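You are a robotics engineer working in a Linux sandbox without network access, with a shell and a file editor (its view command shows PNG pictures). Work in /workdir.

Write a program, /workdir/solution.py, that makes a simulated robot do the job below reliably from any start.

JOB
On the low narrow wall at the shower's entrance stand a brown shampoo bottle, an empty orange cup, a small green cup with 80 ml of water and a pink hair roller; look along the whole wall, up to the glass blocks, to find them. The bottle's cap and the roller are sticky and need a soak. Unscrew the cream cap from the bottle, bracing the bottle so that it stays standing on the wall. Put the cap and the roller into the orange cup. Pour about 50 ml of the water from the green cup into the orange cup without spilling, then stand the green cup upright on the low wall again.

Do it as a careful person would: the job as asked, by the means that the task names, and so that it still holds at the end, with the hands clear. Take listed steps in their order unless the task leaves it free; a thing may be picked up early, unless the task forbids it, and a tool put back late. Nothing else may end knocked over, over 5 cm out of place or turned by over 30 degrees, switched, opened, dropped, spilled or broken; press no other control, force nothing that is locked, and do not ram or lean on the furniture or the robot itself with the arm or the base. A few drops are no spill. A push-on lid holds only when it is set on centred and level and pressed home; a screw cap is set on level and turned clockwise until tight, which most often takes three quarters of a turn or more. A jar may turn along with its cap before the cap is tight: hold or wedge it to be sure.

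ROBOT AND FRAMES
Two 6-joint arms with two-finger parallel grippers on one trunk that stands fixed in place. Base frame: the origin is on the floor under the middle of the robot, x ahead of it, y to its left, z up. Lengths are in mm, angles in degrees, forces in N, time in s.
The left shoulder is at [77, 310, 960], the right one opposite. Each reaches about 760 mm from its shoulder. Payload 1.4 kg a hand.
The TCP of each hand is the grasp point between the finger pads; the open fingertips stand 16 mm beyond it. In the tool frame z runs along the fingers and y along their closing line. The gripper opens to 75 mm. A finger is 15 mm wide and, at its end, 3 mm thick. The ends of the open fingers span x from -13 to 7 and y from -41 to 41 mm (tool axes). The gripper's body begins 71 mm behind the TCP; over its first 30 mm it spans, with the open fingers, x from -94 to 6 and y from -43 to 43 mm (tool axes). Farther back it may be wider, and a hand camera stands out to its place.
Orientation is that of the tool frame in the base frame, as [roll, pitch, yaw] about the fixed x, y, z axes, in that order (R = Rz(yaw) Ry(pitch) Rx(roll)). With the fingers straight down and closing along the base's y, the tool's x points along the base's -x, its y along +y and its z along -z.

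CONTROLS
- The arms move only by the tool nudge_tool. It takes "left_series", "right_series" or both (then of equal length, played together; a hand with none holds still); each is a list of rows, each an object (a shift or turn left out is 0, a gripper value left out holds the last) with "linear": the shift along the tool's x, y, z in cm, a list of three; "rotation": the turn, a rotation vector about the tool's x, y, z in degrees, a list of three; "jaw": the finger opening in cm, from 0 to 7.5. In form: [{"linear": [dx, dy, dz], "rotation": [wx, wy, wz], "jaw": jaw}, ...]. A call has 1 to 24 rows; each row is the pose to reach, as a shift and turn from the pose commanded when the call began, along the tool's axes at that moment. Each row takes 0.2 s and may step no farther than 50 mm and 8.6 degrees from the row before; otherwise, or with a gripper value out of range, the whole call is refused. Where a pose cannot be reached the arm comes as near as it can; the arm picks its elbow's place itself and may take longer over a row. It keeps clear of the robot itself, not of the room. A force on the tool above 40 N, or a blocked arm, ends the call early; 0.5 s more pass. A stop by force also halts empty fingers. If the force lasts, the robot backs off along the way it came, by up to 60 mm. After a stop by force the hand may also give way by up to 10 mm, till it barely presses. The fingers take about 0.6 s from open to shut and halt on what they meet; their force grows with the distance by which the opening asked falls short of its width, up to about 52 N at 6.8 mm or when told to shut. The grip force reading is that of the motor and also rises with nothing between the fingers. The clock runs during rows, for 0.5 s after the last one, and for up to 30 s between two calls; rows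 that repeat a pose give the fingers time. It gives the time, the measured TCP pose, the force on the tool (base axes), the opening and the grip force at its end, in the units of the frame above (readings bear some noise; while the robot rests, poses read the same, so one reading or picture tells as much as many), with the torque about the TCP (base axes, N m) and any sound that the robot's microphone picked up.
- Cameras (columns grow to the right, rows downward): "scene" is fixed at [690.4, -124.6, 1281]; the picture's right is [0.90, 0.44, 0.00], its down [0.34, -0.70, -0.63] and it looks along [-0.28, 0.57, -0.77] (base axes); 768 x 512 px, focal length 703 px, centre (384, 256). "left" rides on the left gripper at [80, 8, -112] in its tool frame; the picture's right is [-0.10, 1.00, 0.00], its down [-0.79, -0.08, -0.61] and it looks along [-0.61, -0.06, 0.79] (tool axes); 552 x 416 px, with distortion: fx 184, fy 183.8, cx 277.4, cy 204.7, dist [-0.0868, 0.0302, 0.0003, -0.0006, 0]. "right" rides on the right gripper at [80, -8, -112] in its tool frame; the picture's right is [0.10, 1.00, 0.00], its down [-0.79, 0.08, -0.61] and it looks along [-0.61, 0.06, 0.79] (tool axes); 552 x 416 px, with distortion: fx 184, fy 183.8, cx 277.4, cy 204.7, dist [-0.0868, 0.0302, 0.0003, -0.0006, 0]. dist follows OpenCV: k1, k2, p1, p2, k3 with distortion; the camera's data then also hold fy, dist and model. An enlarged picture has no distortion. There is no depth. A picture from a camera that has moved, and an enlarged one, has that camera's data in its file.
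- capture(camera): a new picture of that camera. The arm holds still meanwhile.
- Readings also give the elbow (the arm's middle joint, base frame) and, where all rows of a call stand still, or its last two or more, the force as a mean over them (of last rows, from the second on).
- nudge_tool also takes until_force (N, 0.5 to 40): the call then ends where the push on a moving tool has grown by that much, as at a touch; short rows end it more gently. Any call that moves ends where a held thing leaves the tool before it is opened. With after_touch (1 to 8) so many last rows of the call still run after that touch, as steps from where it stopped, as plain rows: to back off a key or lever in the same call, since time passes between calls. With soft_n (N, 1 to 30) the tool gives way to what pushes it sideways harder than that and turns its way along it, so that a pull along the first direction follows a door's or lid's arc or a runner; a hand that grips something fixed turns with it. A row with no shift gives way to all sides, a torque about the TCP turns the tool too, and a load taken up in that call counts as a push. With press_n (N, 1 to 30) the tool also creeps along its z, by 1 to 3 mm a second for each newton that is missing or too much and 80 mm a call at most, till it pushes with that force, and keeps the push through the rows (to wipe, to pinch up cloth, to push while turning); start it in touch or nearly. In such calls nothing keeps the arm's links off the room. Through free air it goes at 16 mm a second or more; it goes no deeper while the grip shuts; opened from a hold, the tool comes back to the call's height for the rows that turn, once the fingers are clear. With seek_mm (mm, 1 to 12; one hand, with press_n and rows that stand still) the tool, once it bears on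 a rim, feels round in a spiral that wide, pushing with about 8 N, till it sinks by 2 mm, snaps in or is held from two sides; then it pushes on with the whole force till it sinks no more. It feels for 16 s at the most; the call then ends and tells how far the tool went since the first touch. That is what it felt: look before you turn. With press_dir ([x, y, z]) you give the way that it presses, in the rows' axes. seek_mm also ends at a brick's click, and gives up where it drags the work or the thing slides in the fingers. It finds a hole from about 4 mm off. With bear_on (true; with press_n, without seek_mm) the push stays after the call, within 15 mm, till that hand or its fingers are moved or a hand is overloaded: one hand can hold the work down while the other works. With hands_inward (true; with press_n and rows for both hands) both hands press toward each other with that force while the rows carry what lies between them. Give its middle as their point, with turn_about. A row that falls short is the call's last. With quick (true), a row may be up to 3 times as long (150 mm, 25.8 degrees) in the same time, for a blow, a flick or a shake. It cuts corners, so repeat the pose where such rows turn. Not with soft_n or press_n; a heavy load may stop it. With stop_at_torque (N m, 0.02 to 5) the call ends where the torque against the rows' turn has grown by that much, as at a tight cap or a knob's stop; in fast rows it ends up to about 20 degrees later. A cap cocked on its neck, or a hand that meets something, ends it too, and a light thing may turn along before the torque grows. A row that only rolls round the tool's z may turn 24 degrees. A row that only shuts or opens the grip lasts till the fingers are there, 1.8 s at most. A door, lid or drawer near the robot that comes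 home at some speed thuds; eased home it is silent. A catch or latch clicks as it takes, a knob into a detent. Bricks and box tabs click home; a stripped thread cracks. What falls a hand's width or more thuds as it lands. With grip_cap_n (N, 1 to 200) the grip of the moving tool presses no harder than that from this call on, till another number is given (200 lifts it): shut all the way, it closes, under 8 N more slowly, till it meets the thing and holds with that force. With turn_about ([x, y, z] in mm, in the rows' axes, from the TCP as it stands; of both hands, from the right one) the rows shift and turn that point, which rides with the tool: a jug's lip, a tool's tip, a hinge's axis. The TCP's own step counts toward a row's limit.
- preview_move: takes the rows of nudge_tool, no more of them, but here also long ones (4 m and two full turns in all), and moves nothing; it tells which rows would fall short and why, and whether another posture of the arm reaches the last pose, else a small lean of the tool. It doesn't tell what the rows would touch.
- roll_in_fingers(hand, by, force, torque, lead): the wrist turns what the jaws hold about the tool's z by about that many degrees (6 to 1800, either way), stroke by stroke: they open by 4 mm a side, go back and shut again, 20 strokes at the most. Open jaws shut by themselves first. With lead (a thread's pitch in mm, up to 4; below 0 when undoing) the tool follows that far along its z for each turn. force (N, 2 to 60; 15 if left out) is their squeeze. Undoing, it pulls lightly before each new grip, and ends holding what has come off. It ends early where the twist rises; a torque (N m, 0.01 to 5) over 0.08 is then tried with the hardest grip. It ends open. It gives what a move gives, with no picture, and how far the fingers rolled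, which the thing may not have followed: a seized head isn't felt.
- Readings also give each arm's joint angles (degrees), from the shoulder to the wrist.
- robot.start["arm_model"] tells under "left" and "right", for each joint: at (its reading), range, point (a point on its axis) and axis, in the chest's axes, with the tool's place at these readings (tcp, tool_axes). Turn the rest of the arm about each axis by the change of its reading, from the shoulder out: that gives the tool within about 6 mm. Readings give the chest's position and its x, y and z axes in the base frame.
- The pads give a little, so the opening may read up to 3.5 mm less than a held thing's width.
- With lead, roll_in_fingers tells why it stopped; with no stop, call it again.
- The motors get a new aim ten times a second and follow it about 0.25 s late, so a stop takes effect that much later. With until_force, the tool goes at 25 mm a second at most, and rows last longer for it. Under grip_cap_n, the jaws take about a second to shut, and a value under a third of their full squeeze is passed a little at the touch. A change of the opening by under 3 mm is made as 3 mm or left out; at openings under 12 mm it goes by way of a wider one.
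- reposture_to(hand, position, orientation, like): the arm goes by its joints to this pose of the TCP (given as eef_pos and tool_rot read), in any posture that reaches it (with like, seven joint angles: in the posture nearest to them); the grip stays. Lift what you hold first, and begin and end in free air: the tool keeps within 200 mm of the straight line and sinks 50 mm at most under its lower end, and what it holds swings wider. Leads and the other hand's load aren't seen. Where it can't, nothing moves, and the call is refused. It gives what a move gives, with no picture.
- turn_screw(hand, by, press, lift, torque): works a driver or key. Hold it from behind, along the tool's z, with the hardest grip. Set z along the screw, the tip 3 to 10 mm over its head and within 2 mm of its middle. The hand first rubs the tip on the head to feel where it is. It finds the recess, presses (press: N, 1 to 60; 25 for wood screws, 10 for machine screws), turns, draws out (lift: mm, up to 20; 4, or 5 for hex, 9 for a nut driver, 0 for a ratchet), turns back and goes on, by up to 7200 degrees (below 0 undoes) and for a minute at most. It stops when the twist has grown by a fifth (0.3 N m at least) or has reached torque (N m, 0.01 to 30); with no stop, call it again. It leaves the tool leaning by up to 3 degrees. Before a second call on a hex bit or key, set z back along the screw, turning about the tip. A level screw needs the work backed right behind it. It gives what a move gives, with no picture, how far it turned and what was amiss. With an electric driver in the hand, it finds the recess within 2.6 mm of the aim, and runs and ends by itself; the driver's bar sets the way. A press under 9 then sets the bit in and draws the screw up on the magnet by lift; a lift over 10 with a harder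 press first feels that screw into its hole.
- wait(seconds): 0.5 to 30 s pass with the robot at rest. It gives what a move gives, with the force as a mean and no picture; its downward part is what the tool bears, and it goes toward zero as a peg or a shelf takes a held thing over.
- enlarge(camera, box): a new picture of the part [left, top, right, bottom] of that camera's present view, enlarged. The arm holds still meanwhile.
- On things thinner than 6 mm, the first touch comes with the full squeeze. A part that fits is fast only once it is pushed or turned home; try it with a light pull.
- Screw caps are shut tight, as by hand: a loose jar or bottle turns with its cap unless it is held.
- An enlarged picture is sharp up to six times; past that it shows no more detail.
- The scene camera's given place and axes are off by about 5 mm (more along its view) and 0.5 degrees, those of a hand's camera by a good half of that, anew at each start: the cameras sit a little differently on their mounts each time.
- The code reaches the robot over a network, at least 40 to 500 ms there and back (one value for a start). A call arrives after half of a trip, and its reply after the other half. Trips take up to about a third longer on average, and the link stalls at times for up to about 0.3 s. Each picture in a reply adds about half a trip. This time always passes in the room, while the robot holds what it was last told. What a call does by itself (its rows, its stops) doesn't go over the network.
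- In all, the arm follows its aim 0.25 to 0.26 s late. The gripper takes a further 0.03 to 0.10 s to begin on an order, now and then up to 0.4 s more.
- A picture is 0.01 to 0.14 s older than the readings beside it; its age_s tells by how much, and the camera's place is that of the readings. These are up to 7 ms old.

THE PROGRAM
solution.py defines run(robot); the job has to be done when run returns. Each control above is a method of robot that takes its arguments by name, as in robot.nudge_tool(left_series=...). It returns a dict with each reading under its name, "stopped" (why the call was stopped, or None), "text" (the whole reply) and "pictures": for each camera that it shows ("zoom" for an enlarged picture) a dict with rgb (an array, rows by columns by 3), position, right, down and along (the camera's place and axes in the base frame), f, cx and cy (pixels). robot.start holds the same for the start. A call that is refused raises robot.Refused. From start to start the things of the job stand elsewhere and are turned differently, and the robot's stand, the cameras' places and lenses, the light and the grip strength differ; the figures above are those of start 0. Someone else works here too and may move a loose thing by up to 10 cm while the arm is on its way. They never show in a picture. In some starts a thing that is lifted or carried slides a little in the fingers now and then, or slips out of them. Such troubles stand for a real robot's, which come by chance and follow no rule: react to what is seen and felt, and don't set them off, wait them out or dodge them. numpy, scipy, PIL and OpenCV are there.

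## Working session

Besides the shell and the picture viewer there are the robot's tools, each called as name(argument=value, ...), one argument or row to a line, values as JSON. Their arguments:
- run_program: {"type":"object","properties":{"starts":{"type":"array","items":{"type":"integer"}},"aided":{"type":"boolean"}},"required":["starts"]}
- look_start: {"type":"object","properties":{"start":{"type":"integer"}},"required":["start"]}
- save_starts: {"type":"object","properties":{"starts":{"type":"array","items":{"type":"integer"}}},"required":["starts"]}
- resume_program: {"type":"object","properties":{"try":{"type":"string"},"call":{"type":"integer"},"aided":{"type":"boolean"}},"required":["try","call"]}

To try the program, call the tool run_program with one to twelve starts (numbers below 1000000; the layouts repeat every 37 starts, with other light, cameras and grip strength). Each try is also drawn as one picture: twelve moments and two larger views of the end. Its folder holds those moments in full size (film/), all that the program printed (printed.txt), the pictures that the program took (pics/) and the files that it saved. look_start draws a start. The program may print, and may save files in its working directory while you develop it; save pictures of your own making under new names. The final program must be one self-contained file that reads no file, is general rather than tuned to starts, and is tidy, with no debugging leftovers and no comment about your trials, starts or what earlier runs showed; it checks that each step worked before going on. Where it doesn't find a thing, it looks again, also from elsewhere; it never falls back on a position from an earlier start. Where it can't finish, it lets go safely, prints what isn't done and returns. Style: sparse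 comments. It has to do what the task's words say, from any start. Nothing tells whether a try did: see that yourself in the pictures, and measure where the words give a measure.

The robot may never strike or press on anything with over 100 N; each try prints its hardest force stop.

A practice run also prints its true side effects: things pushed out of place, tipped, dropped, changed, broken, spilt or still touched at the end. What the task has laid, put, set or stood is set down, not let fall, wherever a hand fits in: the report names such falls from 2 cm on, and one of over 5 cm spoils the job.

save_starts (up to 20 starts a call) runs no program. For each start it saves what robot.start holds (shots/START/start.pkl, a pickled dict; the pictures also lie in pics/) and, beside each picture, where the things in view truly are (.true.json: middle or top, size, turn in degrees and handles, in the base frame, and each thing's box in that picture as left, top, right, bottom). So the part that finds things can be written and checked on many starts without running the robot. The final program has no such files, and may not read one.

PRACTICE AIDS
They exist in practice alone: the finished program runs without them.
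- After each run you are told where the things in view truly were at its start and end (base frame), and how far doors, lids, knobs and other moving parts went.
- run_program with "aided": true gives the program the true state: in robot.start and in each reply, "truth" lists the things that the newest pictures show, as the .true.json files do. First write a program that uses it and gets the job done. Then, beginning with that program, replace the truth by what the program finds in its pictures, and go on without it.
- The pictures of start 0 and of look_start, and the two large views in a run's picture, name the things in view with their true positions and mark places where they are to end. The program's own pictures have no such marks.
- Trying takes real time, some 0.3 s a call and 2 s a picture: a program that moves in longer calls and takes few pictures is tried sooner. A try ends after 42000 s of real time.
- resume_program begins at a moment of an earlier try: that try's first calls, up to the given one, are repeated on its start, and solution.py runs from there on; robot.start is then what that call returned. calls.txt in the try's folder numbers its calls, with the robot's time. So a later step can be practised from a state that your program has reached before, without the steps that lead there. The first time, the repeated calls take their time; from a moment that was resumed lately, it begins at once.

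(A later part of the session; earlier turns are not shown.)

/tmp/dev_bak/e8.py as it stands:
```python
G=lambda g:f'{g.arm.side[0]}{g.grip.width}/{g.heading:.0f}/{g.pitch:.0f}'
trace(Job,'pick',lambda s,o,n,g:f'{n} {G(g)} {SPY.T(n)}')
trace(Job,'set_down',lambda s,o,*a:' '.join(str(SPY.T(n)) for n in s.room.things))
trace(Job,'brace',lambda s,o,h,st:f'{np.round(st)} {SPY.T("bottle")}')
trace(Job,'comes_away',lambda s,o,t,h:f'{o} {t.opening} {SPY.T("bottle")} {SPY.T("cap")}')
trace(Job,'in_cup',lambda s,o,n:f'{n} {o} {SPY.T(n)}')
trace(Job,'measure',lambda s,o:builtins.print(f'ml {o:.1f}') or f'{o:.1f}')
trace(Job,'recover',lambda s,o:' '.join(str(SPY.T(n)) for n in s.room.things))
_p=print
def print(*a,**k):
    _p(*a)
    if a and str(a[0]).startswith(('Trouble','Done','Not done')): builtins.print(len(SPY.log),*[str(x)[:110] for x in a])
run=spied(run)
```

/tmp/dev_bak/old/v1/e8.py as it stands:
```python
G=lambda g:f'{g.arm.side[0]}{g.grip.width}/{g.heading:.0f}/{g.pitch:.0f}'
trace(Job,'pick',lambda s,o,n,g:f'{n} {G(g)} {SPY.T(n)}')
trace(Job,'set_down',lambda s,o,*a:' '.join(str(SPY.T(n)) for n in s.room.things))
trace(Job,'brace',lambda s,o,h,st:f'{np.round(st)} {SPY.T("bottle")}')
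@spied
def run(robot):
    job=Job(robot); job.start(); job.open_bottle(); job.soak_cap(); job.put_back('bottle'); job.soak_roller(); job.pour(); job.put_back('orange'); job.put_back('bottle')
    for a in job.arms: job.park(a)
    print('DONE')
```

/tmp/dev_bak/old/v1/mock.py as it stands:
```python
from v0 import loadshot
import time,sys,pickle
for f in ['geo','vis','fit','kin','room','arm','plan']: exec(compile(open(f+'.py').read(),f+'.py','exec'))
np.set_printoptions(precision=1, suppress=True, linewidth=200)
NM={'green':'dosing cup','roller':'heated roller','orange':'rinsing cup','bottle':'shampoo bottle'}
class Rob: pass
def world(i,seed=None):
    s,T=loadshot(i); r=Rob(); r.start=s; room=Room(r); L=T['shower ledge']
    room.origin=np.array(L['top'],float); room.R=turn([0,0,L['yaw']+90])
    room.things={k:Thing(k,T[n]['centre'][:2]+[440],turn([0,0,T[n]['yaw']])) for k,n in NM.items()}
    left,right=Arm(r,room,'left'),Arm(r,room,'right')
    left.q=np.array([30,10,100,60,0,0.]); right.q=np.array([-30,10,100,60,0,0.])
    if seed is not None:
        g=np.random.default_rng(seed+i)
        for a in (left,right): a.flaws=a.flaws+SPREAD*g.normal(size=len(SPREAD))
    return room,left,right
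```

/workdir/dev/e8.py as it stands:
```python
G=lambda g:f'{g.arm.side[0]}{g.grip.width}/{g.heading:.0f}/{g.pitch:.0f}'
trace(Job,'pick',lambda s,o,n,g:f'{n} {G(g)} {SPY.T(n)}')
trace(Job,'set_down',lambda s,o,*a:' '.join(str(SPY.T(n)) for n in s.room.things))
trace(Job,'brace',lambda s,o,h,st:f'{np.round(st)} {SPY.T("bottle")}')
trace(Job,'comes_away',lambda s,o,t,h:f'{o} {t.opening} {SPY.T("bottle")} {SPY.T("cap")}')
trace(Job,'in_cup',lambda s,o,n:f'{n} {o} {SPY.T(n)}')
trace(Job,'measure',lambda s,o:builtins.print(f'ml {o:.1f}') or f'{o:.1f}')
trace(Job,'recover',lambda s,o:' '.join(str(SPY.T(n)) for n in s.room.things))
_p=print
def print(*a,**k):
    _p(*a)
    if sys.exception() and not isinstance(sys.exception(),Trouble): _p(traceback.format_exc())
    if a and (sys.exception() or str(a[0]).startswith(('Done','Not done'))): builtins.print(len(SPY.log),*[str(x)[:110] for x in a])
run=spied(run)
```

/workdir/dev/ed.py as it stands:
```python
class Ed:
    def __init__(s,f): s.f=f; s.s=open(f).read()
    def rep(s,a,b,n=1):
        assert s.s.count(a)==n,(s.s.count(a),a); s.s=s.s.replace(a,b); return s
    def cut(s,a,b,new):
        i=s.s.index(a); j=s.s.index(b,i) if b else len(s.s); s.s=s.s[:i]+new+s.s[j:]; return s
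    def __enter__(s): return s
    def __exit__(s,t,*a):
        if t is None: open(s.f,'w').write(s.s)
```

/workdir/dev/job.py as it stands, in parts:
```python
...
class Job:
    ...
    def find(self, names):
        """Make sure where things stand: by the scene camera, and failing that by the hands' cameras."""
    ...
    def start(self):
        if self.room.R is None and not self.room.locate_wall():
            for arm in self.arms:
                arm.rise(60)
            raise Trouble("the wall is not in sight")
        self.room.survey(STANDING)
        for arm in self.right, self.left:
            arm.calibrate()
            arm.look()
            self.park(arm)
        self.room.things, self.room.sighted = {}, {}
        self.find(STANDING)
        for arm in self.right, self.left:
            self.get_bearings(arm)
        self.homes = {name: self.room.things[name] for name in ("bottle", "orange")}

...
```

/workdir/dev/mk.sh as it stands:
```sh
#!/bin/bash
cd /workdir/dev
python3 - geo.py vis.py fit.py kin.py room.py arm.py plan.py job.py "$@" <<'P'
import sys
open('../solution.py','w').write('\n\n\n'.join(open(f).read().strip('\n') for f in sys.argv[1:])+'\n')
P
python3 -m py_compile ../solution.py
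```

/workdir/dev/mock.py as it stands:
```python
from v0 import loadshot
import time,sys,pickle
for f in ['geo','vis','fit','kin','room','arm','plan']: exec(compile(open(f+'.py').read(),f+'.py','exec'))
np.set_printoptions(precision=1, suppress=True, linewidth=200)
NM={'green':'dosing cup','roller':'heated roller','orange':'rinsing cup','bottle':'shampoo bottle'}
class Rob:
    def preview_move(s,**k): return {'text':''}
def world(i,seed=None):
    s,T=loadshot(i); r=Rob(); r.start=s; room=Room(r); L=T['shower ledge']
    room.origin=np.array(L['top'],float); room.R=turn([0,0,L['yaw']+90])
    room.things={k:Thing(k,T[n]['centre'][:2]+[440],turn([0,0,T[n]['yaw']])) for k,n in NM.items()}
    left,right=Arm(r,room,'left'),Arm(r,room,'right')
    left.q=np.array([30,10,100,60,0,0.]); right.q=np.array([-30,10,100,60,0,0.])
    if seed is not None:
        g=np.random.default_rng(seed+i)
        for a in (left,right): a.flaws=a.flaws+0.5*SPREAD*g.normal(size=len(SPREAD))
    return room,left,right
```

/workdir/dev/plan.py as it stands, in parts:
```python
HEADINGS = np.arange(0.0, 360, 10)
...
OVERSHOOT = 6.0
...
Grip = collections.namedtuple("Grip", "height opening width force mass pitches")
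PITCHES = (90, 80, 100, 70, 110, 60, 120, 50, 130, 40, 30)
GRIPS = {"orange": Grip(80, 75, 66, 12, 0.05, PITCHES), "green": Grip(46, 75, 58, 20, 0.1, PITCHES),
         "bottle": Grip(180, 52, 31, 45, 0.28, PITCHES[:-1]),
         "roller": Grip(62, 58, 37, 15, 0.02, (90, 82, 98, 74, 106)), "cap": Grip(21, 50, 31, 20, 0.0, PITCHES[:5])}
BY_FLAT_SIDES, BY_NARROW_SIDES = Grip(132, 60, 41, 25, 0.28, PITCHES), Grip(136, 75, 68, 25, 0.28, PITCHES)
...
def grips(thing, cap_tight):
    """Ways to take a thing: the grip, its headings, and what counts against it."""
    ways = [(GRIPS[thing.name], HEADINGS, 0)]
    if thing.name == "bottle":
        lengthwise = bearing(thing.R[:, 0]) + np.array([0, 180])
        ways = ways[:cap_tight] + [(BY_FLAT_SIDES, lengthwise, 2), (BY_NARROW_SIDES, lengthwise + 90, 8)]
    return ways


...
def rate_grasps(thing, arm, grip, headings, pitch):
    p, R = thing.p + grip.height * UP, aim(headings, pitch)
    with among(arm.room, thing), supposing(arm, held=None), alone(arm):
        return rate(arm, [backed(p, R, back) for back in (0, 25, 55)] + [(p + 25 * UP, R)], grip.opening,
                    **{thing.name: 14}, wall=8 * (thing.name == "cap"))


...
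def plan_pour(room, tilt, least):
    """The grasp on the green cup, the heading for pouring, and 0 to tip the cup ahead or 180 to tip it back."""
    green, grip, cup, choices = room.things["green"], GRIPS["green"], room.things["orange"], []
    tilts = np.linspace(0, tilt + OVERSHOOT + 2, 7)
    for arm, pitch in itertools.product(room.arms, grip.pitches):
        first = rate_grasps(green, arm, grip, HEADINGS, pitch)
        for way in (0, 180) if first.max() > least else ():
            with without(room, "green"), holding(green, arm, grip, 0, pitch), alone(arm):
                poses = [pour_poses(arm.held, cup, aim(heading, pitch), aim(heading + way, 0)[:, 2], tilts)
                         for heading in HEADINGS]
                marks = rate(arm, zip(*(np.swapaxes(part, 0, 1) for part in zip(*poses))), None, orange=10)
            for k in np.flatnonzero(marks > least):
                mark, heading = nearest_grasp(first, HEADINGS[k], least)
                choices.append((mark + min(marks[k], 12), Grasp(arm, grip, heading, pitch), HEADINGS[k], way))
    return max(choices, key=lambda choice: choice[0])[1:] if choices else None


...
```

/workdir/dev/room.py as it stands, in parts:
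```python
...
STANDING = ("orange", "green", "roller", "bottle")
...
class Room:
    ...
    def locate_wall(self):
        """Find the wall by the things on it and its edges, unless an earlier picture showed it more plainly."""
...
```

```bash
cd /workdir/dev; (python3 t_all.py $(seq 0 2 36) > /tmp/a0_old.txt 2>&1 & python3 t_all.py $(seq 1 2 36) > /tmp/a1_old.txt 2>&1; wait); cat /tmp/a0_old.txt /tmp/a1_old.txt | sort -n; grep -h "jaw (0, 20)" ../runs/044*/trace.txt | awk '{print $NF}' | tr '\n' ' '
```

```text
0 g-15>25 l58/0/70 m18; o-127>-50 l66/70/90 m17; b210>-128 l31/40/40 LIFT m7; BRACE r 80 15 122  b-128>184 l68/-10/50 LIFT m-2; ROL l37/0/74 o-50>-89 l66/70/90 m17; POUR l58/300/30 300 0 10s
1 b86>64 l31/10/90 m20; BRACE r 68 25 130  ROL l37/220/74 o-104>-125 l66/330/90 m17; POUR l58/340/100 20 180 9s
2 o-83>-119 l66/300/90 m17; g28>-45 l58/60/90 m20; b195>28 l31/300/130 m16; BRACE r 68 25 130  b28>195 l41/248/130 m10; ROL l37/250/74 POUR l58/50/110 50 180 5s
3 g11>-57 l58/40/90 m20; b191>16 l31/270/130 m18; BRACE r 68 22 126  b16>176 l41/68/50 m10; ROL l37/240/74 POUR l58/30/90 30 180 6s
4 r-136>-160 r37/310/90 m20; o-40>-96 l66/310/90 m17; g46>-21 l58/320/100 m7; b121>52 l31/290/90 m18; BRACE r 70 20 120  b52>121 l41/70/90 m16; ROL l37/260/74 POUR l58/240/50 240 0 g-21>34 l58/50/90 m7; o-96>-40 l66/310/90 m17; 26s
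5 o-30>-83 l66/340/90 m17; g85>-9 l58/340/90 m18; b176>64 l31/250/120 m18; BRACE r 70 20 120  b64>176 l41/-110/120 m16; ROL l37/0/74 POUR l58/250/40 250 0 g-9>44 l58/60/90 m19; o-83>-30 l66/310/90 m17; 16s
6 r-161>-184 l37/30/90 m20; o-11>-120 l66/310/90 m17; g76>-45 l58/330/100 m12; b171>28 l31/320/110 m18; BRACE r 71 20 120  b28>171 l41/-109/120 m15; ROL l37/260/74 POUR l58/250/50 250 0 g-45>63 l58/60/100 m18; o-120>-11 l66/310/90 m17; 14s
7 o-13>-84 l66/320/90 m17; g71>-9 l58/340/90 m18; b161>64 l31/320/100 m18; BRACE r 70 22 126  b64>161 l41/70/60 m7; ROL l37/0/74 POUR l58/250/50 250 0 g-9>62 l58/60/90 m18; o-84>-13 l66/300/90 m17; 15s
8 r-118>-184 l37/220/90 m20; o-23>-120 l66/310/90 m17; g65>-45 l58/330/100 m14; b157>28 l31/320/90 m18; BRACE r 71 22 126  b28>157 l41/251/90 m16; ROL l37/260/74 POUR l58/250/50 250 0 g-45>51 l58/60/90 m18; o-120>-23 l66/300/90 m17; 11s
9 r-126>-183 l37/230/90 m20; o-34>-119 l66/310/90 m17; g52>-45 l58/80/90 m19; b207>28 l31/270/130 m18; BRACE r 71 20 120  b28>207 l41/-109/130 m8; ROL l37/260/74 POUR l58/250/50 250 0 g-45>41 l58/60/90 m20; o-119>-34 l66/310/90 m17; 10s
10 o-61>-97 l66/320/90 m17; g56>-9 l58/330/90 m18; b162>64 l31/260/110 m19; BRACE r 73 22 126  b64>162 l41/253/110 m17; ROL l37/0/74 POUR l58/30/100 30 180 6s
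11 r-132>-176 l37/10/90 m20; o-29>-98 l66/330/90 m17; g58>-9 l58/10/90 m19; b195>64 l31/280/130 m17; BRACE r 73 22 126  b64>195 l41/253/130 m14; ROL l37/240/74 POUR l58/30/100 30 180 g-9>46 l58/40/100 m20; o-98>-29 l66/300/90 m17; 10s
12 r-125>-147 l37/250/90 m20; o-47>-83 l66/310/90 m17; g78>-9 l58/330/100 m13; b154>64 l31/320/90 m18; BRACE r 73 22 126  b64>154 l68/343/110 m6; ROL l37/260/74 POUR l58/50/110 50 180 8s
13 o-127>-134 l66/330/90 m17; g12>-45 l58/330/90 m18; b109>28 l31/260/90 m20; BRACE r 76 28 134  b28>109 l41/-104/90 m18; ROL l37/220/74 POUR l58/40/110 40 180 16s
14 g-34>17 l58/80/90 m20; b168>-56 l31/320/110 LIFT m19; BRACE r 74 20 120  b-56>168 l41/-106/120 LIFT m16; ROL l37/240/74 POUR l58/30/90 30 180 18s
15 r-148>-159 l37/220/90 m20; o-52>-96 l66/310/90 m17; g40>-21 l58/330/100 m5; b121>52 l31/290/90 m19; BRACE r 72 22 126  b52>121 l41/252/90 m17; ROL l37/260/74 POUR l58/90/90 30 180 g-21>22 l58/50/90 m5; o-96>-52 l66/300/90 m17; 12s
16 g88>38 l58/0/40 m13; b188>112 l31/30/40 m16; BRACE r 11 15 95  b112>188 r41/11/30 m13; ROL r37/50/74 POUR r58/100/90 100 180 12s
17 o-61>-50 l66/280/90 m17; b177>-128 l31/30/50 LIFT m17; BRACE r 65 15 122  b-128>177 l41/65/40 LIFT m14; ROL l37/0/74 POUR l58/310/30 300 0 6s
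18 b158>112 l31/40/60 m17; BRACE l -16 15 95  b112>158 r41/344/60 m15; ROL r37/60/74 POUR r58/320/90 320 180 7s
19 o-88>-97 l66/20/90 m17; g41>-9 l58/10/90 m19; b166>64 l31/320/100 m18; BRACE r 73 22 126  b64>166 l68/-17/120 m6; ROL l37/0/74 POUR l58/30/100 30 180 7s
20 b205>172 r41/53/40 m14; BRACE r 11 15 95  b172>205 r41/11/30 m11; ROL r37/80/74 POUR r58/320/60 320 0 7s
21 r-118>-148 r37/310/90 m20; o-46>-84 l66/310/90 m17; g50>-9 l58/340/90 m18; b152>64 l31/320/90 m19; BRACE r 70 20 120  b64>152 l41/-110/110 m16; ROL l37/260/74 POUR l58/250/50 250 0 10s
22 r-180>-184 l37/30/90 m20; o-54>-120 l66/310/90 m17; g86>-45 l58/340/110 m16; b180>28 l31/260/120 m18; BRACE r 71 25 130  b28>180 l41/-109/130 m11; ROL l37/260/74 POUR l58/250/50 250 0 g-45>20 l58/60/90 m20; o-120>-54 l66/310/90 m17; 14s
23 g-29>-57 l58/10/110 m10; b76>16 l31/40/90 m19; BRACE r 66 22 126  b16>76 l41/66/90 m17; ROL l37/0/74 POUR l58/40/110 40 180 9s
24 r-118>-160 l37/260/90 m20; o-49>-96 l66/310/90 m17; g71>-21 l58/340/90 m18; b185>52 l31/280/120 m18; BRACE r 72 22 126  b52>185 l41/252/120 m14; ROL l37/260/74 POUR l58/50/110 50 180 g-21>25 l58/70/90 m20; o-96>-49 l66/310/90 m17; 9s
25 o-91>-119 l66/290/90 m17; g23>-45 l58/20/90 m19; b165>28 l31/310/110 m18; BRACE r 68 25 130  b28>165 l41/68/60 m16; ROL l37/230/74 POUR l58/50/110 50 180 5s
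26 BRACE r 21 20 80  ROL r37/0/74 o-30>-43 r66/330/90 m17; POUR r58/300/100 320 180 5s
27 o-79>-83 l66/30/90 m17; g15>-9 l58/80/70 m9; b131>64 l31/330/90 m18; BRACE r 63 25 130  b64>131 l41/243/90 m16; ROL l37/0/74 POUR l58/80/90 40 180 8s
28 b146>88 l31/310/90 m20; BRACE r 84 20 120  b88>146 l41/-96/110 m17; ROL l37/240/74 POUR l58/30/90 30 180 4s
29 b126>88 l31/300/90 m20; BRACE r 69 20 110  b88>126 l41/-111/100 m17; ROL r37/90/74 POUR r58/150/90 110 180 8s
30 o-91>-120 l66/300/90 m17; g51>-45 l58/340/90 m18; b152>28 l31/340/90 m19; BRACE r 73 25 130  b28>152 l68/343/110 m6; ROL l37/230/74 POUR l58/50/110 50 180 5s
31 o-38>-83 l66/350/90 m17; g66>-9 l58/340/90 m18; b176>64 l31/260/120 m18; BRACE r 73 22 126  b64>176 l41/253/120 m16; ROL l37/0/74 POUR l58/50/110 50 180 g-9>37 l58/60/90 m19; o-83>-38 l66/310/90 m17; 7s
32 o-109>-122 l66/330/90 m17; g-21>-33 l58/40/100 m20; b116>40 l31/0/90 m18; BRACE r 72 22 126  b40>116 l41/72/90 m16; ROL l37/240/74 POUR l58/30/100 30 180 13s
33 o4>-27 r66/320/90 m17; g115>62 l58/0/40 m3; b210>160 r41/46/30 m10; BRACE r 16 10 110  b160>195 r41/16/40 m15; ROL r37/40/74 POUR r58/30/70 300 0 8s
34 b209>112 l31/240/130 m4; BRACE r 75 15 122  b112>194 l68/345/120 m-1; ROL l37/240/74 POUR l58/20/90 20 180 6s
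35 o-45>-72 l66/310/90 m17; g80>51 l58/0/90 m20; b189>124 l31/260/120 m12; BRACE r 76 15 122  b124>189 l68/-14/120 m4; ROL l37/250/74 POUR l58/30/90 30 180 11s
36 r-108>-160 l37/250/90 m20; o-38>-96 l66/310/90 m17; g98>-21 l58/330/90 m14; b181>52 l31/270/120 m18; BRACE r 74 25 130  b52>181 l68/-16/120 m6; ROL l37/260/74 POUR l58/50/100 50 180 g-21>37 l58/90/90 m20; o-96>-38 l66/40/90 m17; 5s
57.4 57.4 56.4 57.3 58.0 56.6 56.3 55.8 57.3 55.8 56.1 57.3 57.3 57.0 56.7 56.0 57.8 56.4 57.4 57.4 57.0 57.4 56.6 57.1 56.1 57.1 56.4 56.2 
```

```bash
cd /workdir/dev; cat t11.py; for r in 044_start41 044_start42 044_start45 044_start47 044_start49 044_start50 044_start56 044_start58 044_start59 044_start76; do python3 t11.py $r 2>&1 | tr '\n' ' '; echo; done; grep -h "jaw (0, 15)" ../runs/044*/trace.txt | awk '{print $NF}' | tr '\n' ' '
```

```text
import pickle,glob,sys,numpy as np
for d in sorted(glob.glob('/workdir/runs/'+sys.argv[1]+'_*')):
    start,log=pickle.load(open(d+'/log.pkl','rb')); T={}; out=[]
    for i,(n,kw,o) in enumerate(log):
        B=dict(T)
        for t in o.get('truth',[]) or []: T[t['name']]=t
        if n=='nudge_tool' and 'grip_cap_n' in kw:
            s=[k for k in kw if 'series' in k][0]; p=np.array(o[s[:-6]+'eef_pos']); j=kw[s][0]['jaw']
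            for k in 'shampoo bottle cap','heated roller':
                if j and k in B and np.linalg.norm(np.subtract(B[k]['centre'],B['rinsing cup']['centre'])[:2])<20 and np.linalg.norm((p-B[k]['centre'])[:2])<35 and p[2]<570 and B[k]['centre'][2]>465 and j<4.6:
                    out.append(f"{i+1} {k[-6:]} z{B[k]['centre'][2]:.0f}>{T[k]['centre'][2]:.0f} t{B[k]['tilt']}>{T[k]['tilt']} jaw{j*10:.1f}/{o[s[:-6]+'opening']} cupmove {np.subtract(T['rinsing cup']['centre'],B['rinsing cup']['centre'])}")
    print(d[-11:],' | '.join(out))










37.0 35.6 36.1 36.5 36.8 35.8 36.5 36.0 36.6 35.8 36.0 37.0 37.0 35.8 35.7 35.6 
```

```bash
cd /workdir/dev; python3 t11.py 044; python3 t11.py 041; grep -h "held" ../runs/04[14]*/trace.txt | head -3
```

```text
044_start41 405 le cap z530>456 t1>0 jaw35.7/35.6 cupmove [0. 1. 0.] | 501 roller z509>497 t0>0 jaw41.6/41.6 cupmove [0. 0. 0.]
044_start42 302 le cap z532>456 t1>0 jaw35.8/35.8 cupmove [1. 0. 0.] | 391 roller z508>497 t1>6 jaw42.3/42.1 cupmove [0. 0. 0.]
044_start45 551 le cap z533>456 t1>0 jaw36.1/36.0 cupmove [0. 0. 0.] | 658 roller z508>497 t1>1 jaw41.8/41.9 cupmove [0. 0. 0.]
044_start46 
044_start47 276 le cap z533>456 t1>0 jaw36.0/35.8 cupmove [1. 0. 0.] | 368 roller z507>497 t1>7 jaw42.5/42.6 cupmove [-1.  0.  0.]
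044_start49 333 le cap z532>456 t1>0 jaw36.0/36.0 cupmove [0. 0. 0.] | 445 roller z507>497 t0>0 jaw42.6/42.6 cupmove [0. 0. 0.]
044_start50 283 le cap z537>456 t1>0 jaw36.0/36.0 cupmove [ 1. -1.  0.] | 369 roller z506>497 t2>8 jaw41.5/41.5 cupmove [1. 0. 0.]
044_start52 299 le cap z537>460 t1>90 jaw36.0/36.0 cupmove [0. 0. 0.] | 392 roller z509>505 t1>13 jaw42.0/41.9 cupmove [0. 0. 0.]
044_start56 298 le cap z526>456 t0>0 jaw35.8/35.7 cupmove [-1.  0.  0.] | 404 roller z508>497 t1>0 jaw43.0/42.9 cupmove [-1.  0.  0.]
044_start58 334 le cap z532>456 t0>0 jaw36.1/36.0 cupmove [0. 0. 0.] | 436 roller z508>497 t0>0 jaw41.8/41.8 cupmove [0. 1. 0.]
044_start59 288 le cap z540>456 t1>0 jaw35.9/36.0 cupmove [0. 0. 0.] | 392 roller z505>497 t0>0 jaw41.7/41.8 cupmove [0. 0. 0.]
044_start76 284 le cap z538>456 t1>0 jaw36.0/34.8 cupmove [ 1. -1.  0.] | 379 roller z505>497 t1>0 jaw41.6/41.6 cupmove [0. 0. 0.]
/041_start0 359 le cap z534>456 t0>0 jaw35.9/35.9 cupmove [0. 0. 0.] | 414 roller z513>497 t1>0 jaw42.7/42.7 cupmove [0. 0. 0.]
/041_start1 188 le cap z533>456 t0>0 jaw35.7/35.6 cupmove [0. 0. 0.] | 237 roller z510>497 t1>7 jaw43.0/42.9 cupmove [0. 0. 0.]
041_start14 213 le cap z534>456 t0>0 jaw35.9/35.9 cupmove [0. 1. 0.] | 306 roller z509>497 t1>0 jaw42.9/42.8 cupmove [0. 0. 0.]
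041_start17 235 le cap z528>456 t1>0 jaw35.9/36.1 cupmove [-1.  0.  0.] | 341 roller z507>497 t0>0 jaw41.4/41.4 cupmove [ 0. -1.  0.]
041_start20 273 le cap z530>456 t0>0 jaw36.1/36.0 cupmove [0. 0. 0.] | 375 roller z509>497 t1>4 jaw42.9/42.8 cupmove [-1. -1.  0.]
041_start33 361 le cap z529>456 t0>0 jaw36.0/36.0 cupmove [1. 0. 0.] | 459 roller z516>497 t0>0 jaw42.9/42.9 cupmove [0. 1. 0.]
041_start34 238 le cap z527>456 t0>0 jaw35.8/35.7 cupmove [0. 0. 0.] | 327 roller z507>497 t0>0 jaw43.0/42.8 cupmove [0. 0. 0.]
041_start35 295 le cap z527>456 t0>0 jaw35.6/35.9 cupmove [ 0. -1.  0.] | 429 roller z506>497 t1>6 jaw41.9/41.7 cupmove [0. 1. 0.]
[69 114s] l look held 0.84/119 [-0.9  1.  47.9] [  0.5  -0.6 -57.3] o0.98/57 r1.00/4 b0.91/53 vague 1.1 jump [-0.5 -0.2  0.  -0.   0.  -0. ] things 0.5 0.0 0.5
[71 116s] l look held 0.82/111 [-0.6  1.2 47.3] [  0.4  -0.5 -57.3] o1.00/46 r0.00/0 b0.97/58 vague 1.1 jump [ 0.5 -0.3  0.5 -0.  -0.1 -0. ] things 1.0 0.0 0.8
[77 122s] l look held 0.81/113 [-0.7  1.  47.4] [  0.4  -0.7 -57.3] o1.00/42 r0.00/0 b1.00/59 vague 1.1 jump [-0.2  0.  -0.3 -0.   0.  -0. ] things 0.5 0.0 0.5
```

```bash
cd /workdir/dev; cat > /tmp/e.py <<'E'
from ed import Ed
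with Ed('plan.py') as e:
    e.rep('"green": Grip(46, 75, 58, 20, 0.1, PITCHES)','"green": Grip(32, 75, 57, 32, 0.1, PITCHES)')
    e.rep('"roller": Grip(62, 58, 37, 15, 0.02,','"roller": Grip(57, 58, 37, 20, 0.02,')
    e.rep('''    if thing.name == "bottle":
        lengthwise''','''    if thing.name == "green":
        ways += [(GRIPS["green"]._replace(height=height), HEADINGS, drawback) for height, drawback in ((39, 3), (46, 9))]
    if thing.name == "bottle":
        lengthwise''')
    e.cut('    green, grip, cup, choices = room.things["green"]','        first = rate_grasps(green','''    green, cup, choices = room.things["green"], room.things["orange"], []
    tilts = np.linspace(0, tilt + OVERSHOOT + 2, 7)
    for arm, (grip, _, drawback), pitch in itertools.product(room.arms, grips(green, False), PITCHES):
''')
    e.rep('choices.append((mark + min(marks[k], 12), Grasp','choices.append((mark + min(marks[k], 12) - drawback, Grasp')
with Ed('job.py') as e:
    e.rep('''        self.room.things, self.room.sighted = {}, {}
        self.find(STANDING)''','''        self.room.things, self.room.sighted = {}, {}
        self.room.locate_wall()
        self.find(STANDING)''')
E
PYTHONPATH=. python3 /tmp/e.py; sed -i "s|{g.arm.side\[0\]}{g.grip.width}/|{g.arm.side[0]}{g.grip.width}h{g.grip.height}/|" t_all.py e8.py; (python3 t_all.py $(seq 0 2 36) > /tmp/a0.txt 2>&1 & python3 t_all.py $(seq 1 2 36) > /tmp/a1.txt 2>&1; wait); cat /tmp/a0.txt /tmp/a1.txt | sort -n | sed -E 's/ [rob]-?[0-9]+>[^;]*;//g'
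```

```text
0 g-15>25 l57h39/0/70 m15; BRACE r 80 15 122  ROL l37h57/0/74 POUR l57h32/310/30 310 0 11s
1 BRACE r 68 25 130  ROL l37h57/230/74 POUR l57h32/340/100 30 180 10s
2 g28>-45 l57h39/60/90 m17; BRACE r 68 25 130  ROL l37h57/250/74 POUR l57h32/50/110 50 180 6s
3 g11>-57 l57h39/40/90 m17; BRACE r 68 22 126  ROL l37h57/240/74 POUR l57h32/30/90 30 180 8s
4 g46>-21 l57h32/320/100 m6; BRACE r 70 20 120  ROL l37h57/260/74 POUR l57h32/70/90 30 180 g-21>34 l57h32/50/90 m7; 26s
5 g85>-9 l57h39/340/90 m15; BRACE r 70 20 120  ROL l37h57/0/74 POUR l57h32/250/50 250 0 g-9>44 l57h39/60/90 m16; 17s
6 g76>-45 l57h32/330/100 m12; BRACE r 71 20 120  ROL l37h57/260/74 POUR l57h32/50/110 50 180 g-45>63 l57h39/60/100 m14; 17s
7 g71>-9 l57h39/340/90 m15; BRACE r 70 22 126  ROL l37h57/0/74 POUR l57h32/250/50 250 0 g-9>62 l57h39/60/90 m15; 17s
8 g65>-45 l57h32/330/100 m11; BRACE r 71 22 126  ROL l37h57/260/74 POUR l57h32/250/50 250 0 g-45>51 l57h39/60/90 m15; 12s
9 g52>-45 l57h39/80/90 m16; BRACE r 71 20 120  ROL l37h57/260/74 POUR l57h32/250/50 250 0 g-45>41 l57h39/60/90 m17; 12s
10 g56>-9 l57h39/330/90 m15; BRACE r 73 22 126  ROL l37h57/0/74 POUR l57h32/40/90 40 180 7s
11 g58>-9 l57h39/10/90 m16; BRACE r 73 22 126  ROL l37h57/240/74 POUR l57h32/30/100 30 180 g-9>46 l57h39/40/100 m16; 11s
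12 g78>-9 l57h32/330/90 m12; BRACE r 73 22 126  ROL l37h57/260/74 POUR l57h32/50/110 50 180 9s
13 g12>-45 l57h39/330/90 m15; BRACE r 76 28 134  ROL l37h57/230/74 POUR l57h32/30/110 30 180 18s
14 g-34>17 l57h39/80/90 m17; BRACE r 74 20 120  ROL l37h57/250/74 POUR l57h32/20/90 20 180 18s
15 g40>-21 l57h32/330/100 m5; BRACE r 72 22 126  ROL l37h57/260/74 POUR l57h32/90/90 40 180 g-21>22 l57h32/50/90 m5; 13s
16 g88>38 l57h32/350/40 m7; BRACE r 11 15 95  ROL r37h57/50/74 POUR r57h32/110/90 100 180 13s
17 BRACE r 65 15 122  ROL l37h57/0/74 POUR l57h39/310/30 300 0 7s
18 BRACE l -16 15 95  ROL r37h57/40/82 POUR r57h32/320/90 320 180 8s
19 g41>-9 l57h39/10/90 m16; BRACE r 73 22 126  ROL l37h57/0/74 POUR l57h32/40/90 40 180 9s
20 BRACE r 11 15 95  ROL r37h57/80/74 POUR r57h32/320/50 320 0 10s
21 g50>-9 l57h39/340/90 m15; BRACE r 70 20 120  ROL l37h57/260/74 POUR l57h32/50/110 50 180 13s
22 g86>-45 l57h39/340/110 m13; BRACE r 71 25 130  ROL l37h57/260/74 POUR l57h32/250/50 250 0 g-45>20 l57h39/60/90 m17; 17s
23 g-29>-57 l57h32/10/110 m9; BRACE r 66 22 126  ROL l37h57/220/74 POUR l57h32/40/100 40 180 12s
24 g71>-21 l57h39/340/90 m15; BRACE r 72 22 126  ROL l37h57/260/74 POUR l57h32/50/110 50 180 g-21>25 l57h39/70/90 m17; 11s
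25 g23>-45 l57h39/20/90 m16; BRACE r 68 25 130  ROL l37h57/230/74 POUR l57h32/50/110 50 180 7s
26 BRACE r 21 20 80  ROL r37h57/20/74 POUR r57h32/300/100 310 180 5s
27 g15>-9 l57h32/30/90 m6; BRACE r 63 25 130  ROL l37h57/0/74 POUR l57h32/80/90 40 180 9s
28 BRACE r 84 20 120  ROL l37h57/250/74 POUR l57h32/20/90 20 180 5s
29 BRACE r 69 20 110  ROL r37h57/90/74 POUR r57h32/60/70 310 0 10s
30 g51>-45 l57h39/340/90 m15; BRACE r 73 25 130  ROL l37h57/230/74 POUR l57h32/50/110 50 180 6s
31 g66>-9 l57h39/340/90 m15; BRACE r 73 22 126  ROL l37h57/0/74 POUR l57h32/50/110 50 180 g-9>37 l57h39/60/90 m16; 8s
32 g-21>-33 l57h39/40/100 m16; BRACE r 72 22 126  ROL l37h57/240/74 POUR l57h32/30/100 30 180 12s
33 g115>62 l57h46/0/40 m-6; BRACE r 16 10 110  ROL r37h57/40/74 POUR r57h39/20/70 300 0 8s
34 BRACE r 75 15 122  ROL l37h57/250/74 POUR l57h32/20/90 20 180 6s
35 g80>51 l57h39/0/90 m17; BRACE r 76 15 122  ROL l37h57/260/74 POUR l57h32/20/90 20 180 11s
36 g98>-21 l57h32/330/90 m13; BRACE r 74 25 130  ROL l37h57/260/74 POUR l57h32/50/100 50 180 g-21>37 l57h39/90/90 m17; 6s
```

```bash
cd /workdir/dev; ./mk.sh spy.py e8.py
```

```text
(no output)
```

run_program(
  starts=[46,52,60,61,62,64,65,67,68,69,70,73],
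  aided=true,
)

```text
start 46: the program ran to its end; ended at 1094 s after 592 calls; force stops 0; side effects: none; picture: runs/050_start46/film.png
truly, at the start (base frame, mm): shampoo bottle middle [339.0, 387.0, 521.0], turned -109.0 degrees; shampoo bottle cap middle [339.0, 387.0, 615.0], turned -109.0 degrees; rinsing cup middle [350.0, 146.0, 488.0], turned 0.0 degrees; heated roller middle [366.0, 54.0, 470.0], turned 143.0 degrees; dosing cup middle [345.0, 232.0, 470.0], turned 30.0 degrees; shower ledge top [350.0, 180.0, 440.0], turned 0.0 degrees
truly, at the end (base frame, mm): shampoo bottle middle [346.0, 371.0, 521.0], turned -108.0 degrees; shampoo bottle cap middle [346.0, 140.0, 457.0], turned 144.0 degrees; rinsing cup middle [347.0, 149.0, 488.0], turned -9.0 degrees; heated roller middle [347.0, 157.0, 497.0], turned 132.0 degrees; dosing cup middle [364.0, 220.0, 470.0], turned 47.0 degrees; shower ledge top [350.0, 180.0, 440.0], turned 0.0 degrees; washing machine program dial middle [675.0, -475.0, 776.0], turned to -0.0 degrees (shut 0.0, open 315.0)
truly, parts that move: washing machine soap drawer slides from 0 (shut) to 200 (open) mm: 0 at the start, 0 to 0 on the way, 0 at the end; washing machine program dial turns from 0 (shut) to 315 (open) degrees: -0 at the start, -0 to -0 on the way, -0 at the end
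ml 62.1
ml 12.0
592 Done.

start 52: the program ran to its end; ended at 826 s after 568 calls; force stops 9, the hardest at 44 N; side effects: spilled 18 ml or g; rinse cup was pushed out of place; something was spilt; picture: runs/050_start52/film.png
truly, at the start (base frame, mm): shampoo bottle middle [347.0, 301.0, 521.0], turned 111.0 degrees; shampoo bottle cap middle [347.0, 301.0, 615.0], turned 110.0 degrees; rinsing cup middle [345.0, 128.0, 488.0], turned -125.0 degrees; heated roller middle [354.0, 32.0, 470.0], turned 69.0 degrees; dosing cup middle [350.0, 220.0, 470.0], turned 0.0 degrees; shower ledge top [350.0, 180.0, 440.0], turned 0.0 degrees
truly, at the end (base frame, mm): shampoo bottle middle [349.0, 302.0, 521.0], turned 112.0 degrees; shampoo bottle cap middle [367.0, 0.0, 458.0], turned -15.0 degrees; rinsing cup middle [373.0, -7.0, 488.0], turned -120.0 degrees; heated roller middle [377.0, -12.0, 497.0], turned 179.0 degrees; dosing cup middle [333.0, 50.0, 470.0], turned 81.0 degrees; shower ledge top [350.0, 180.0, 440.0], turned 0.0 degrees; washing machine program dial middle [675.0, -475.0, 776.0], turned to -0.0 degrees (shut 0.0, open 315.0)
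truly, parts that move: washing machine soap drawer slides from 0 (shut) to 200 (open) mm: 0 at the start, 0 to 0 on the way, 0 at the end; washing machine program dial turns from 0 (shut) to 315 (open) degrees: -0 at the start, -0 to -0 on the way, -0 at the end
ml 61.1
449 Trouble: moved: orange
455 Trouble: something holds the left arm back
461 Trouble: the left arm was stopped: stopped in row 6 (left hand): the force on the tool passed its limit at 44 
467 Trouble: the left arm was stopped: stopped in row 10 (left hand): the force on the tool passed its limit at 41
473 Trouble: the left arm was stopped: stopped in row 11 (left hand): the force on the tool passed its limit at 40
479 Trouble: something holds the left arm back
485 Trouble: the left arm was stopped: stopped in row 4 (left hand): the force on the tool passed its limit at 40 
491 Trouble: something holds the left arm back
497 Trouble: the left arm was stopped: stopped in row 4 (left hand): the force on the tool passed its limit at 43 
503 Trouble: something holds the left arm back
509 Trouble: the left arm was stopped: stopped in row 5 (left hand): the force on the tool passed its limit at 42 
515 Trouble: something holds the left arm back
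519 Trouble: the left arm was stopped: stopped in row 5 (left hand): the force on the tool passed its limit at 40 
525 Trouble: something holds the left arm back
531 Trouble: the left arm was stopped: stopped in row 5 (left hand): the force on the tool passed its limit at 41 
537 Trouble: something holds the left arm back
543 Trouble: the left arm was stopped: stopped in row 6 (left hand): the force on the tool passed its limit at 42 
568 Trouble: the green does not show where it was set down
568 Not done: pour the water and stand the green cup down; put the bottle and the orange cup back; take the hands

start 60: the program ran to its end; ended at 677 s after 404 calls; force stops 0; side effects: none; picture: runs/050_start60/film.png
truly, at the start (base frame, mm): shampoo bottle middle [330.0, 256.0, 521.0], turned 86.0 degrees; shampoo bottle cap middle [330.0, 256.0, 615.0], turned 86.0 degrees; rinsing cup middle [345.0, 49.0, 488.0], turned -46.0 degrees; heated roller middle [324.0, -42.0, 470.0], turned -93.0 degrees; dosing cup middle [341.0, 151.0, 470.0], turned -108.0 degrees; shower ledge top [350.0, 180.0, 440.0], turned 0.0 degrees
truly, at the end (base frame, mm): shampoo bottle middle [342.0, 240.0, 521.0], turned 71.0 degrees; shampoo bottle cap middle [369.0, 30.0, 462.0], turned 54.0 degrees; rinsing cup middle [361.0, 36.0, 488.0], turned -46.0 degrees; heated roller middle [353.0, 37.0, 505.0], turned -96.0 degrees; dosing cup middle [354.0, 148.0, 470.0], turned -108.0 degrees; shower ledge top [350.0, 180.0, 440.0], turned 0.0 degrees; washing machine program dial middle [675.0, -475.0, 776.0], turned to -0.0 degrees (shut 0.0, open 315.0)
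truly, parts that move: washing machine program dial turns from 0 (shut) to 315 (open) degrees: -0 at the start, -0 to -0 on the way, -0 at the end; washing machine soap drawer slides from 0 (shut) to 200 (open) mm: 0 at the start, 0 to 0 on the way, 0 at the end
ml 63.1
ml 10.8
404 Done.

start 61: the program ran to its end; ended at 814 s after 590 calls; force stops 0; side effects: none; picture: runs/050_start61/film.png
truly, at the start (base frame, mm): shampoo bottle middle [344.0, 365.0, 521.0], turned 108.0 degrees; shampoo bottle cap middle [344.0, 365.0, 615.0], turned 108.0 degrees; rinsing cup middle [350.0, 131.0, 488.0], turned 0.0 degrees; heated roller middle [361.0, 62.0, 470.0], turned 16.0 degrees; dosing cup middle [352.0, 251.0, 470.0], turned -115.0 degrees; shower ledge top [350.0, 180.0, 440.0], turned 0.0 degrees
truly, at the end (base frame, mm): shampoo bottle middle [350.0, 365.0, 521.0], turned 108.0 degrees; shampoo bottle cap middle [358.0, 129.0, 456.0], turned -54.0 degrees; rinsing cup middle [349.0, 131.0, 488.0], turned 0.0 degrees; heated roller middle [355.0, 129.0, 497.0], turned 17.0 degrees; dosing cup middle [361.0, 206.0, 470.0], turned -35.0 degrees; shower ledge top [350.0, 180.0, 440.0], turned 0.0 degrees
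truly, parts that move: washing machine program dial turns from 0 (shut) to 315 (open) degrees: -0 at the start, -0 to -0 on the way, -0 at the end; washing machine soap drawer slides from 0 (shut) to 200 (open) mm: 0 at the start, 0 to 0 on the way, 0 at the end
ml 62.6
ml 10.8
590 Done.

start 62: the program ran to its end; ended at 630 s after 476 calls; force stops 0; side effects: none; picture: runs/050_start62/film.png
truly, at the start (base frame, mm): shampoo bottle middle [343.0, 395.0, 521.0], turned 92.0 degrees; shampoo bottle cap middle [343.0, 395.0, 615.0], turned 92.0 degrees; rinsing cup middle [349.0, 139.0, 488.0], turned 78.0 degrees; heated roller middle [329.0, 49.0, 470.0], turned 21.0 degrees; dosing cup middle [364.0, 253.0, 470.0], turned -96.0 degrees; shower ledge top [350.0, 230.0, 440.0], turned 0.0 degrees
truly, at the end (base frame, mm): shampoo bottle middle [353.0, 395.0, 521.0], turned 95.0 degrees; shampoo bottle cap middle [364.0, 121.0, 459.0], turned -40.0 degrees; rinsing cup middle [364.0, 114.0, 488.0], turned 77.0 degrees; heated roller middle [365.0, 108.0, 498.0], turned 32.0 degrees; dosing cup middle [358.0, 194.0, 470.0], turned -56.0 degrees; shower ledge top [350.0, 230.0, 440.0], turned 0.0 degrees; washing machine program dial middle [675.0, -425.0, 776.0], turned to -0.0 degrees (shut 0.0, open 315.0)
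truly, parts that move: washing machine soap drawer slides from 0 (shut) to 200 (open) mm: 0 at the start, 0 to 0 on the way, 0 at the end; washing machine program dial turns from 0 (shut) to 315 (open) degrees: -0 at the start, -0 to -0 on the way, -0 at the end; washing machine power button slides from 0 (shut) to 2 (open) mm: -0 at the start, -0 to -0 on the way, -0 at the end
ml 63.1
ml 11.2
476 Done.

start 64: the program ran to its end; ended at 717 s after 482 calls; force stops 0; side effects: none; picture: runs/050_start64/film.png
truly, at the start (base frame, mm): shampoo bottle middle [339.0, 311.0, 521.0], turned 141.0 degrees; shampoo bottle cap middle [339.0, 311.0, 615.0], turned 141.0 degrees; rinsing cup middle [346.0, 101.0, 488.0], turned 155.0 degrees; heated roller middle [368.0, -43.0, 470.0], turned 47.0 degrees; dosing cup middle [343.0, 195.0, 470.0], turned -100.0 degrees; shower ledge top [350.0, 180.0, 440.0], turned 0.0 degrees
truly, at the end (base frame, mm): shampoo bottle middle [347.0, 317.0, 521.0], turned 139.0 degrees; shampoo bottle cap middle [366.0, 94.0, 456.0], turned 40.0 degrees; rinsing cup middle [361.0, 87.0, 488.0], turned 156.0 degrees; heated roller middle [352.0, 86.0, 497.0], turned 61.0 degrees; dosing cup middle [359.0, 171.0, 470.0], turned -59.0 degrees; shower ledge top [350.0, 180.0, 440.0], turned 0.0 degrees; washing machine program dial middle [675.0, -475.0, 776.0], turned to -0.0 degrees (shut 0.0, open 315.0)
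truly, parts that move: washing machine soap drawer slides from 0 (shut) to 200 (open) mm: 0 at the start, 0 to 0 on the way, 0 at the end; washing machine program dial turns from 0 (shut) to 315 (open) degrees: -0 at the start, -0 to -0 on the way, -0 at the end
ml 62.1
ml 11.2
482 Done.

start 65: the program ran to its end; ended at 571 s after 407 calls; force stops 0; side effects: none; picture: runs/050_start65/film.png
truly, at the start (base frame, mm): shampoo bottle middle [334.0, 326.0, 521.0], turned -81.0 degrees; shampoo bottle cap middle [334.0, 326.0, 615.0], turned -81.0 degrees; rinsing cup middle [345.0, 21.0, 488.0], turned -19.0 degrees; heated roller middle [350.0, -56.0, 470.0], turned 0.0 degrees; dosing cup middle [359.0, 163.0, 470.0], turned 53.0 degrees; shower ledge top [350.0, 180.0, 440.0], turned 0.0 degrees
truly, at the end (base frame, mm): shampoo bottle middle [347.0, 325.0, 521.0], turned -84.0 degrees; shampoo bottle cap middle [345.0, 14.0, 457.0], turned 134.0 degrees; rinsing cup middle [343.0, 22.0, 488.0], turned -20.0 degrees; heated roller middle [343.0, 30.0, 497.0], turned 6.0 degrees; dosing cup middle [357.0, 166.0, 470.0], turned 54.0 degrees; shower ledge top [350.0, 180.0, 440.0], turned 0.0 degrees
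truly, parts that move: washing machine program dial turns from 0 (shut) to 315 (open) degrees: -0 at the start, -0 to -0 on the way, -0 at the end; washing machine soap drawer slides from 0 (shut) to 200 (open) mm: 0 at the start, 0 to 0 on the way, 0 at the end
ml 62.6
ml 12.8
407 Done.

start 67: the program ran to its end; ended at 864 s after 501 calls; force stops 0; side effects: none; picture: runs/050_start67/film.png
truly, at the start (base frame, mm): shampoo bottle middle [352.0, 382.0, 521.0], turned 28.0 degrees; shampoo bottle cap middle [352.0, 382.0, 615.0], turned 28.0 degrees; rinsing cup middle [350.0, 139.0, 488.0], turned -46.0 degrees; heated roller middle [330.0, 44.0, 470.0], turned -47.0 degrees; dosing cup middle [353.0, 281.0, 470.0], turned 130.0 degrees; shower ledge top [350.0, 230.0, 440.0], turned 0.0 degrees
truly, at the end (base frame, mm): shampoo bottle middle [353.0, 385.0, 521.0], turned 32.0 degrees; shampoo bottle cap middle [352.0, 105.0, 457.0], turned -21.0 degrees; rinsing cup middle [360.0, 107.0, 488.0], turned -47.0 degrees; heated roller middle [368.0, 111.0, 497.0], turned -37.0 degrees; dosing cup middle [354.0, 187.0, 470.0], turned -149.0 degrees; shower ledge top [350.0, 230.0, 440.0], turned 0.0 degrees; washing machine program dial middle [675.0, -425.0, 776.0], turned to -0.0 degrees (shut 0.0, open 315.0); washing machine power button middle [683.0, -580.0, 760.0], slid to -0.0 (shut 0.0, open 2.0)
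truly, parts that move: washing machine soap drawer slides from 0 (shut) to 200 (open) mm: 0 at the start, 0 to 0 on the way, 0 at the end; washing machine program dial turns from 0 (shut) to 315 (open) degrees: -0 at the start, -0 to -0 on the way, -0 at the end; washing machine power button slides from 0 (shut) to 2 (open) mm: -0 at the start, -0 to -0 on the way, -0 at the end
ml 62.6
421 Trouble: the green does not show where it was
ml 62.6
ml 14.4
501 Done.

start 68: the program ran to its end; ended at 893 s after 561 calls; force stops 0; side effects: none; picture: runs/050_start68/film.png
truly, at the start (base frame, mm): shampoo bottle middle [366.0, 356.0, 521.0], turned 82.0 degrees; shampoo bottle cap middle [366.0, 356.0, 615.0], turned 82.0 degrees; rinsing cup middle [355.0, 142.0, 488.0], turned -120.0 degrees; heated roller middle [368.0, -31.0, 470.0], turned 161.0 degrees; dosing cup middle [335.0, 246.0, 470.0], turned 169.0 degrees; shower ledge top [350.0, 180.0, 440.0], turned 0.0 degrees
truly, at the end (base frame, mm): shampoo bottle middle [359.0, 357.0, 521.0], turned 83.0 degrees; shampoo bottle cap middle [361.0, 148.0, 459.0], turned -97.0 degrees; rinsing cup middle [354.0, 144.0, 488.0], turned -120.0 degrees; heated roller middle [348.0, 143.0, 498.0], turned 147.0 degrees; dosing cup middle [362.0, 216.0, 470.0], turned -152.0 degrees; shower ledge top [350.0, 180.0, 440.0], turned 0.0 degrees
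truly, parts that move: washing machine soap drawer slides from 0 (shut) to 200 (open) mm: 0 at the start, 0 to 0 on the way, 0 at the end; washing machine program dial turns from 0 (shut) to 315 (open) degrees: -0 at the start, -0 to -0 on the way, -0 at the end
ml 63.1
ml 13.6
561 Done.

start 69: the program ran to its end; ended at 609 s after 406 calls; force stops 0; side effects: none; picture: runs/050_start69/film.png
truly, at the start (base frame, mm): shampoo bottle middle [338.0, 296.0, 521.0], turned 11.0 degrees; shampoo bottle cap middle [338.0, 296.0, 615.0], turned 11.0 degrees; rinsing cup middle [350.0, 71.0, 488.0], turned 0.0 degrees; heated roller middle [355.0, -20.0, 470.0], turned 80.0 degrees; dosing cup middle [348.0, 159.0, 470.0], turned 135.0 degrees; shower ledge top [350.0, 180.0, 440.0], turned 0.0 degrees
truly, at the end (base frame, mm): shampoo bottle middle [342.0, 295.0, 521.0], turned 16.0 degrees; shampoo bottle cap middle [342.0, 67.0, 457.0], turned 11.0 degrees; rinsing cup middle [350.0, 71.0, 488.0], turned -2.0 degrees; heated roller middle [358.0, 73.0, 497.0], turned 103.0 degrees; dosing cup middle [352.0, 150.0, 470.0], turned 135.0 degrees; shower ledge top [350.0, 180.0, 440.0], turned 0.0 degrees
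truly, parts that move: washing machine soap drawer slides from 0 (shut) to 200 (open) mm: 0 at the start, 0 to 0 on the way, 0 at the end; washing machine program dial turns from 0 (shut) to 315 (open) degrees: -0 at the start, -0 to -0 on the way, -0 at the end
ml 60.2
ml 6.9
406 Done.

start 70: the program ran to its end; ended at 991 s after 651 calls; force stops 0; side effects: none; picture: runs/050_start70/film.png
truly, at the start (base frame, mm): shampoo bottle middle [546.0, 77.0, 521.0], turned -134.0 degrees; shampoo bottle cap middle [546.0, 77.0, 615.0], turned -134.0 degrees; rinsing cup middle [406.0, -75.0, 488.0], turned 126.0 degrees; heated roller middle [342.0, -173.0, 470.0], turned 93.0 degrees; dosing cup middle [502.0, -14.0, 470.0], turned -130.0 degrees; shower ledge top [410.0, -84.0, 440.0], turned -45.0 degrees
truly, at the end (base frame, mm): shampoo bottle middle [540.0, 54.0, 521.0], turned -134.0 degrees; shampoo bottle cap middle [415.0, -69.0, 456.0], turned 107.0 degrees; rinsing cup middle [410.0, -77.0, 488.0], turned 130.0 degrees; heated roller middle [413.0, -72.0, 497.0], turned 76.0 degrees; dosing cup middle [474.0, -37.0, 470.0], turned -131.0 degrees; shower ledge top [410.0, -84.0, 440.0], turned -45.0 degrees
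ml 63.1
ml 15.6
651 Done.

start 73: the program ran to its end; ended at 912 s after 668 calls; force stops 0; side effects: none; picture: runs/050_start73/film.png
truly, at the start (base frame, mm): shampoo bottle middle [341.0, 411.0, 521.0], turned -137.0 degrees; shampoo bottle cap middle [341.0, 411.0, 615.0], turned -137.0 degrees; rinsing cup middle [347.0, 192.0, 488.0], turned -87.0 degrees; heated roller middle [356.0, 122.0, 470.0], turned 9.0 degrees; dosing cup middle [342.0, 328.0, 470.0], turned -94.0 degrees; shower ledge top [350.0, 230.0, 440.0], turned 0.0 degrees
truly, at the end (base frame, mm): shampoo bottle middle [346.0, 412.0, 521.0], turned -135.0 degrees; shampoo bottle cap middle [352.0, 184.0, 457.0], turned 133.0 degrees; rinsing cup middle [348.0, 192.0, 488.0], turned -87.0 degrees; heated roller middle [341.0, 197.0, 497.0], turned 6.0 degrees; dosing cup middle [359.0, 265.0, 470.0], turned -14.0 degrees; shower ledge top [350.0, 230.0, 440.0], turned 0.0 degrees; washing machine program dial middle [675.0, -425.0, 776.0], turned to -0.0 degrees (shut 0.0, open 315.0); washing machine power button middle [683.0, -580.0, 760.0], slid to -0.0 (shut 0.0, open 2.0)
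truly, parts that move: washing machine program dial turns from 0 (shut) to 315 (open) degrees: -0 at the start, -0 to -0 on the way, -0 at the end; washing machine soap drawer slides from 0 (shut) to 200 (open) mm: 0 at the start, 0 to 0 on the way, 0 at the end; washing machine power button slides from 0 (shut) to 2 (open) mm: -0 at the start, -0 to -0 on the way, -0 at the end
139 Trouble: the green does not show where it was
ml 61.6
ml 9.2
668 Done.
```

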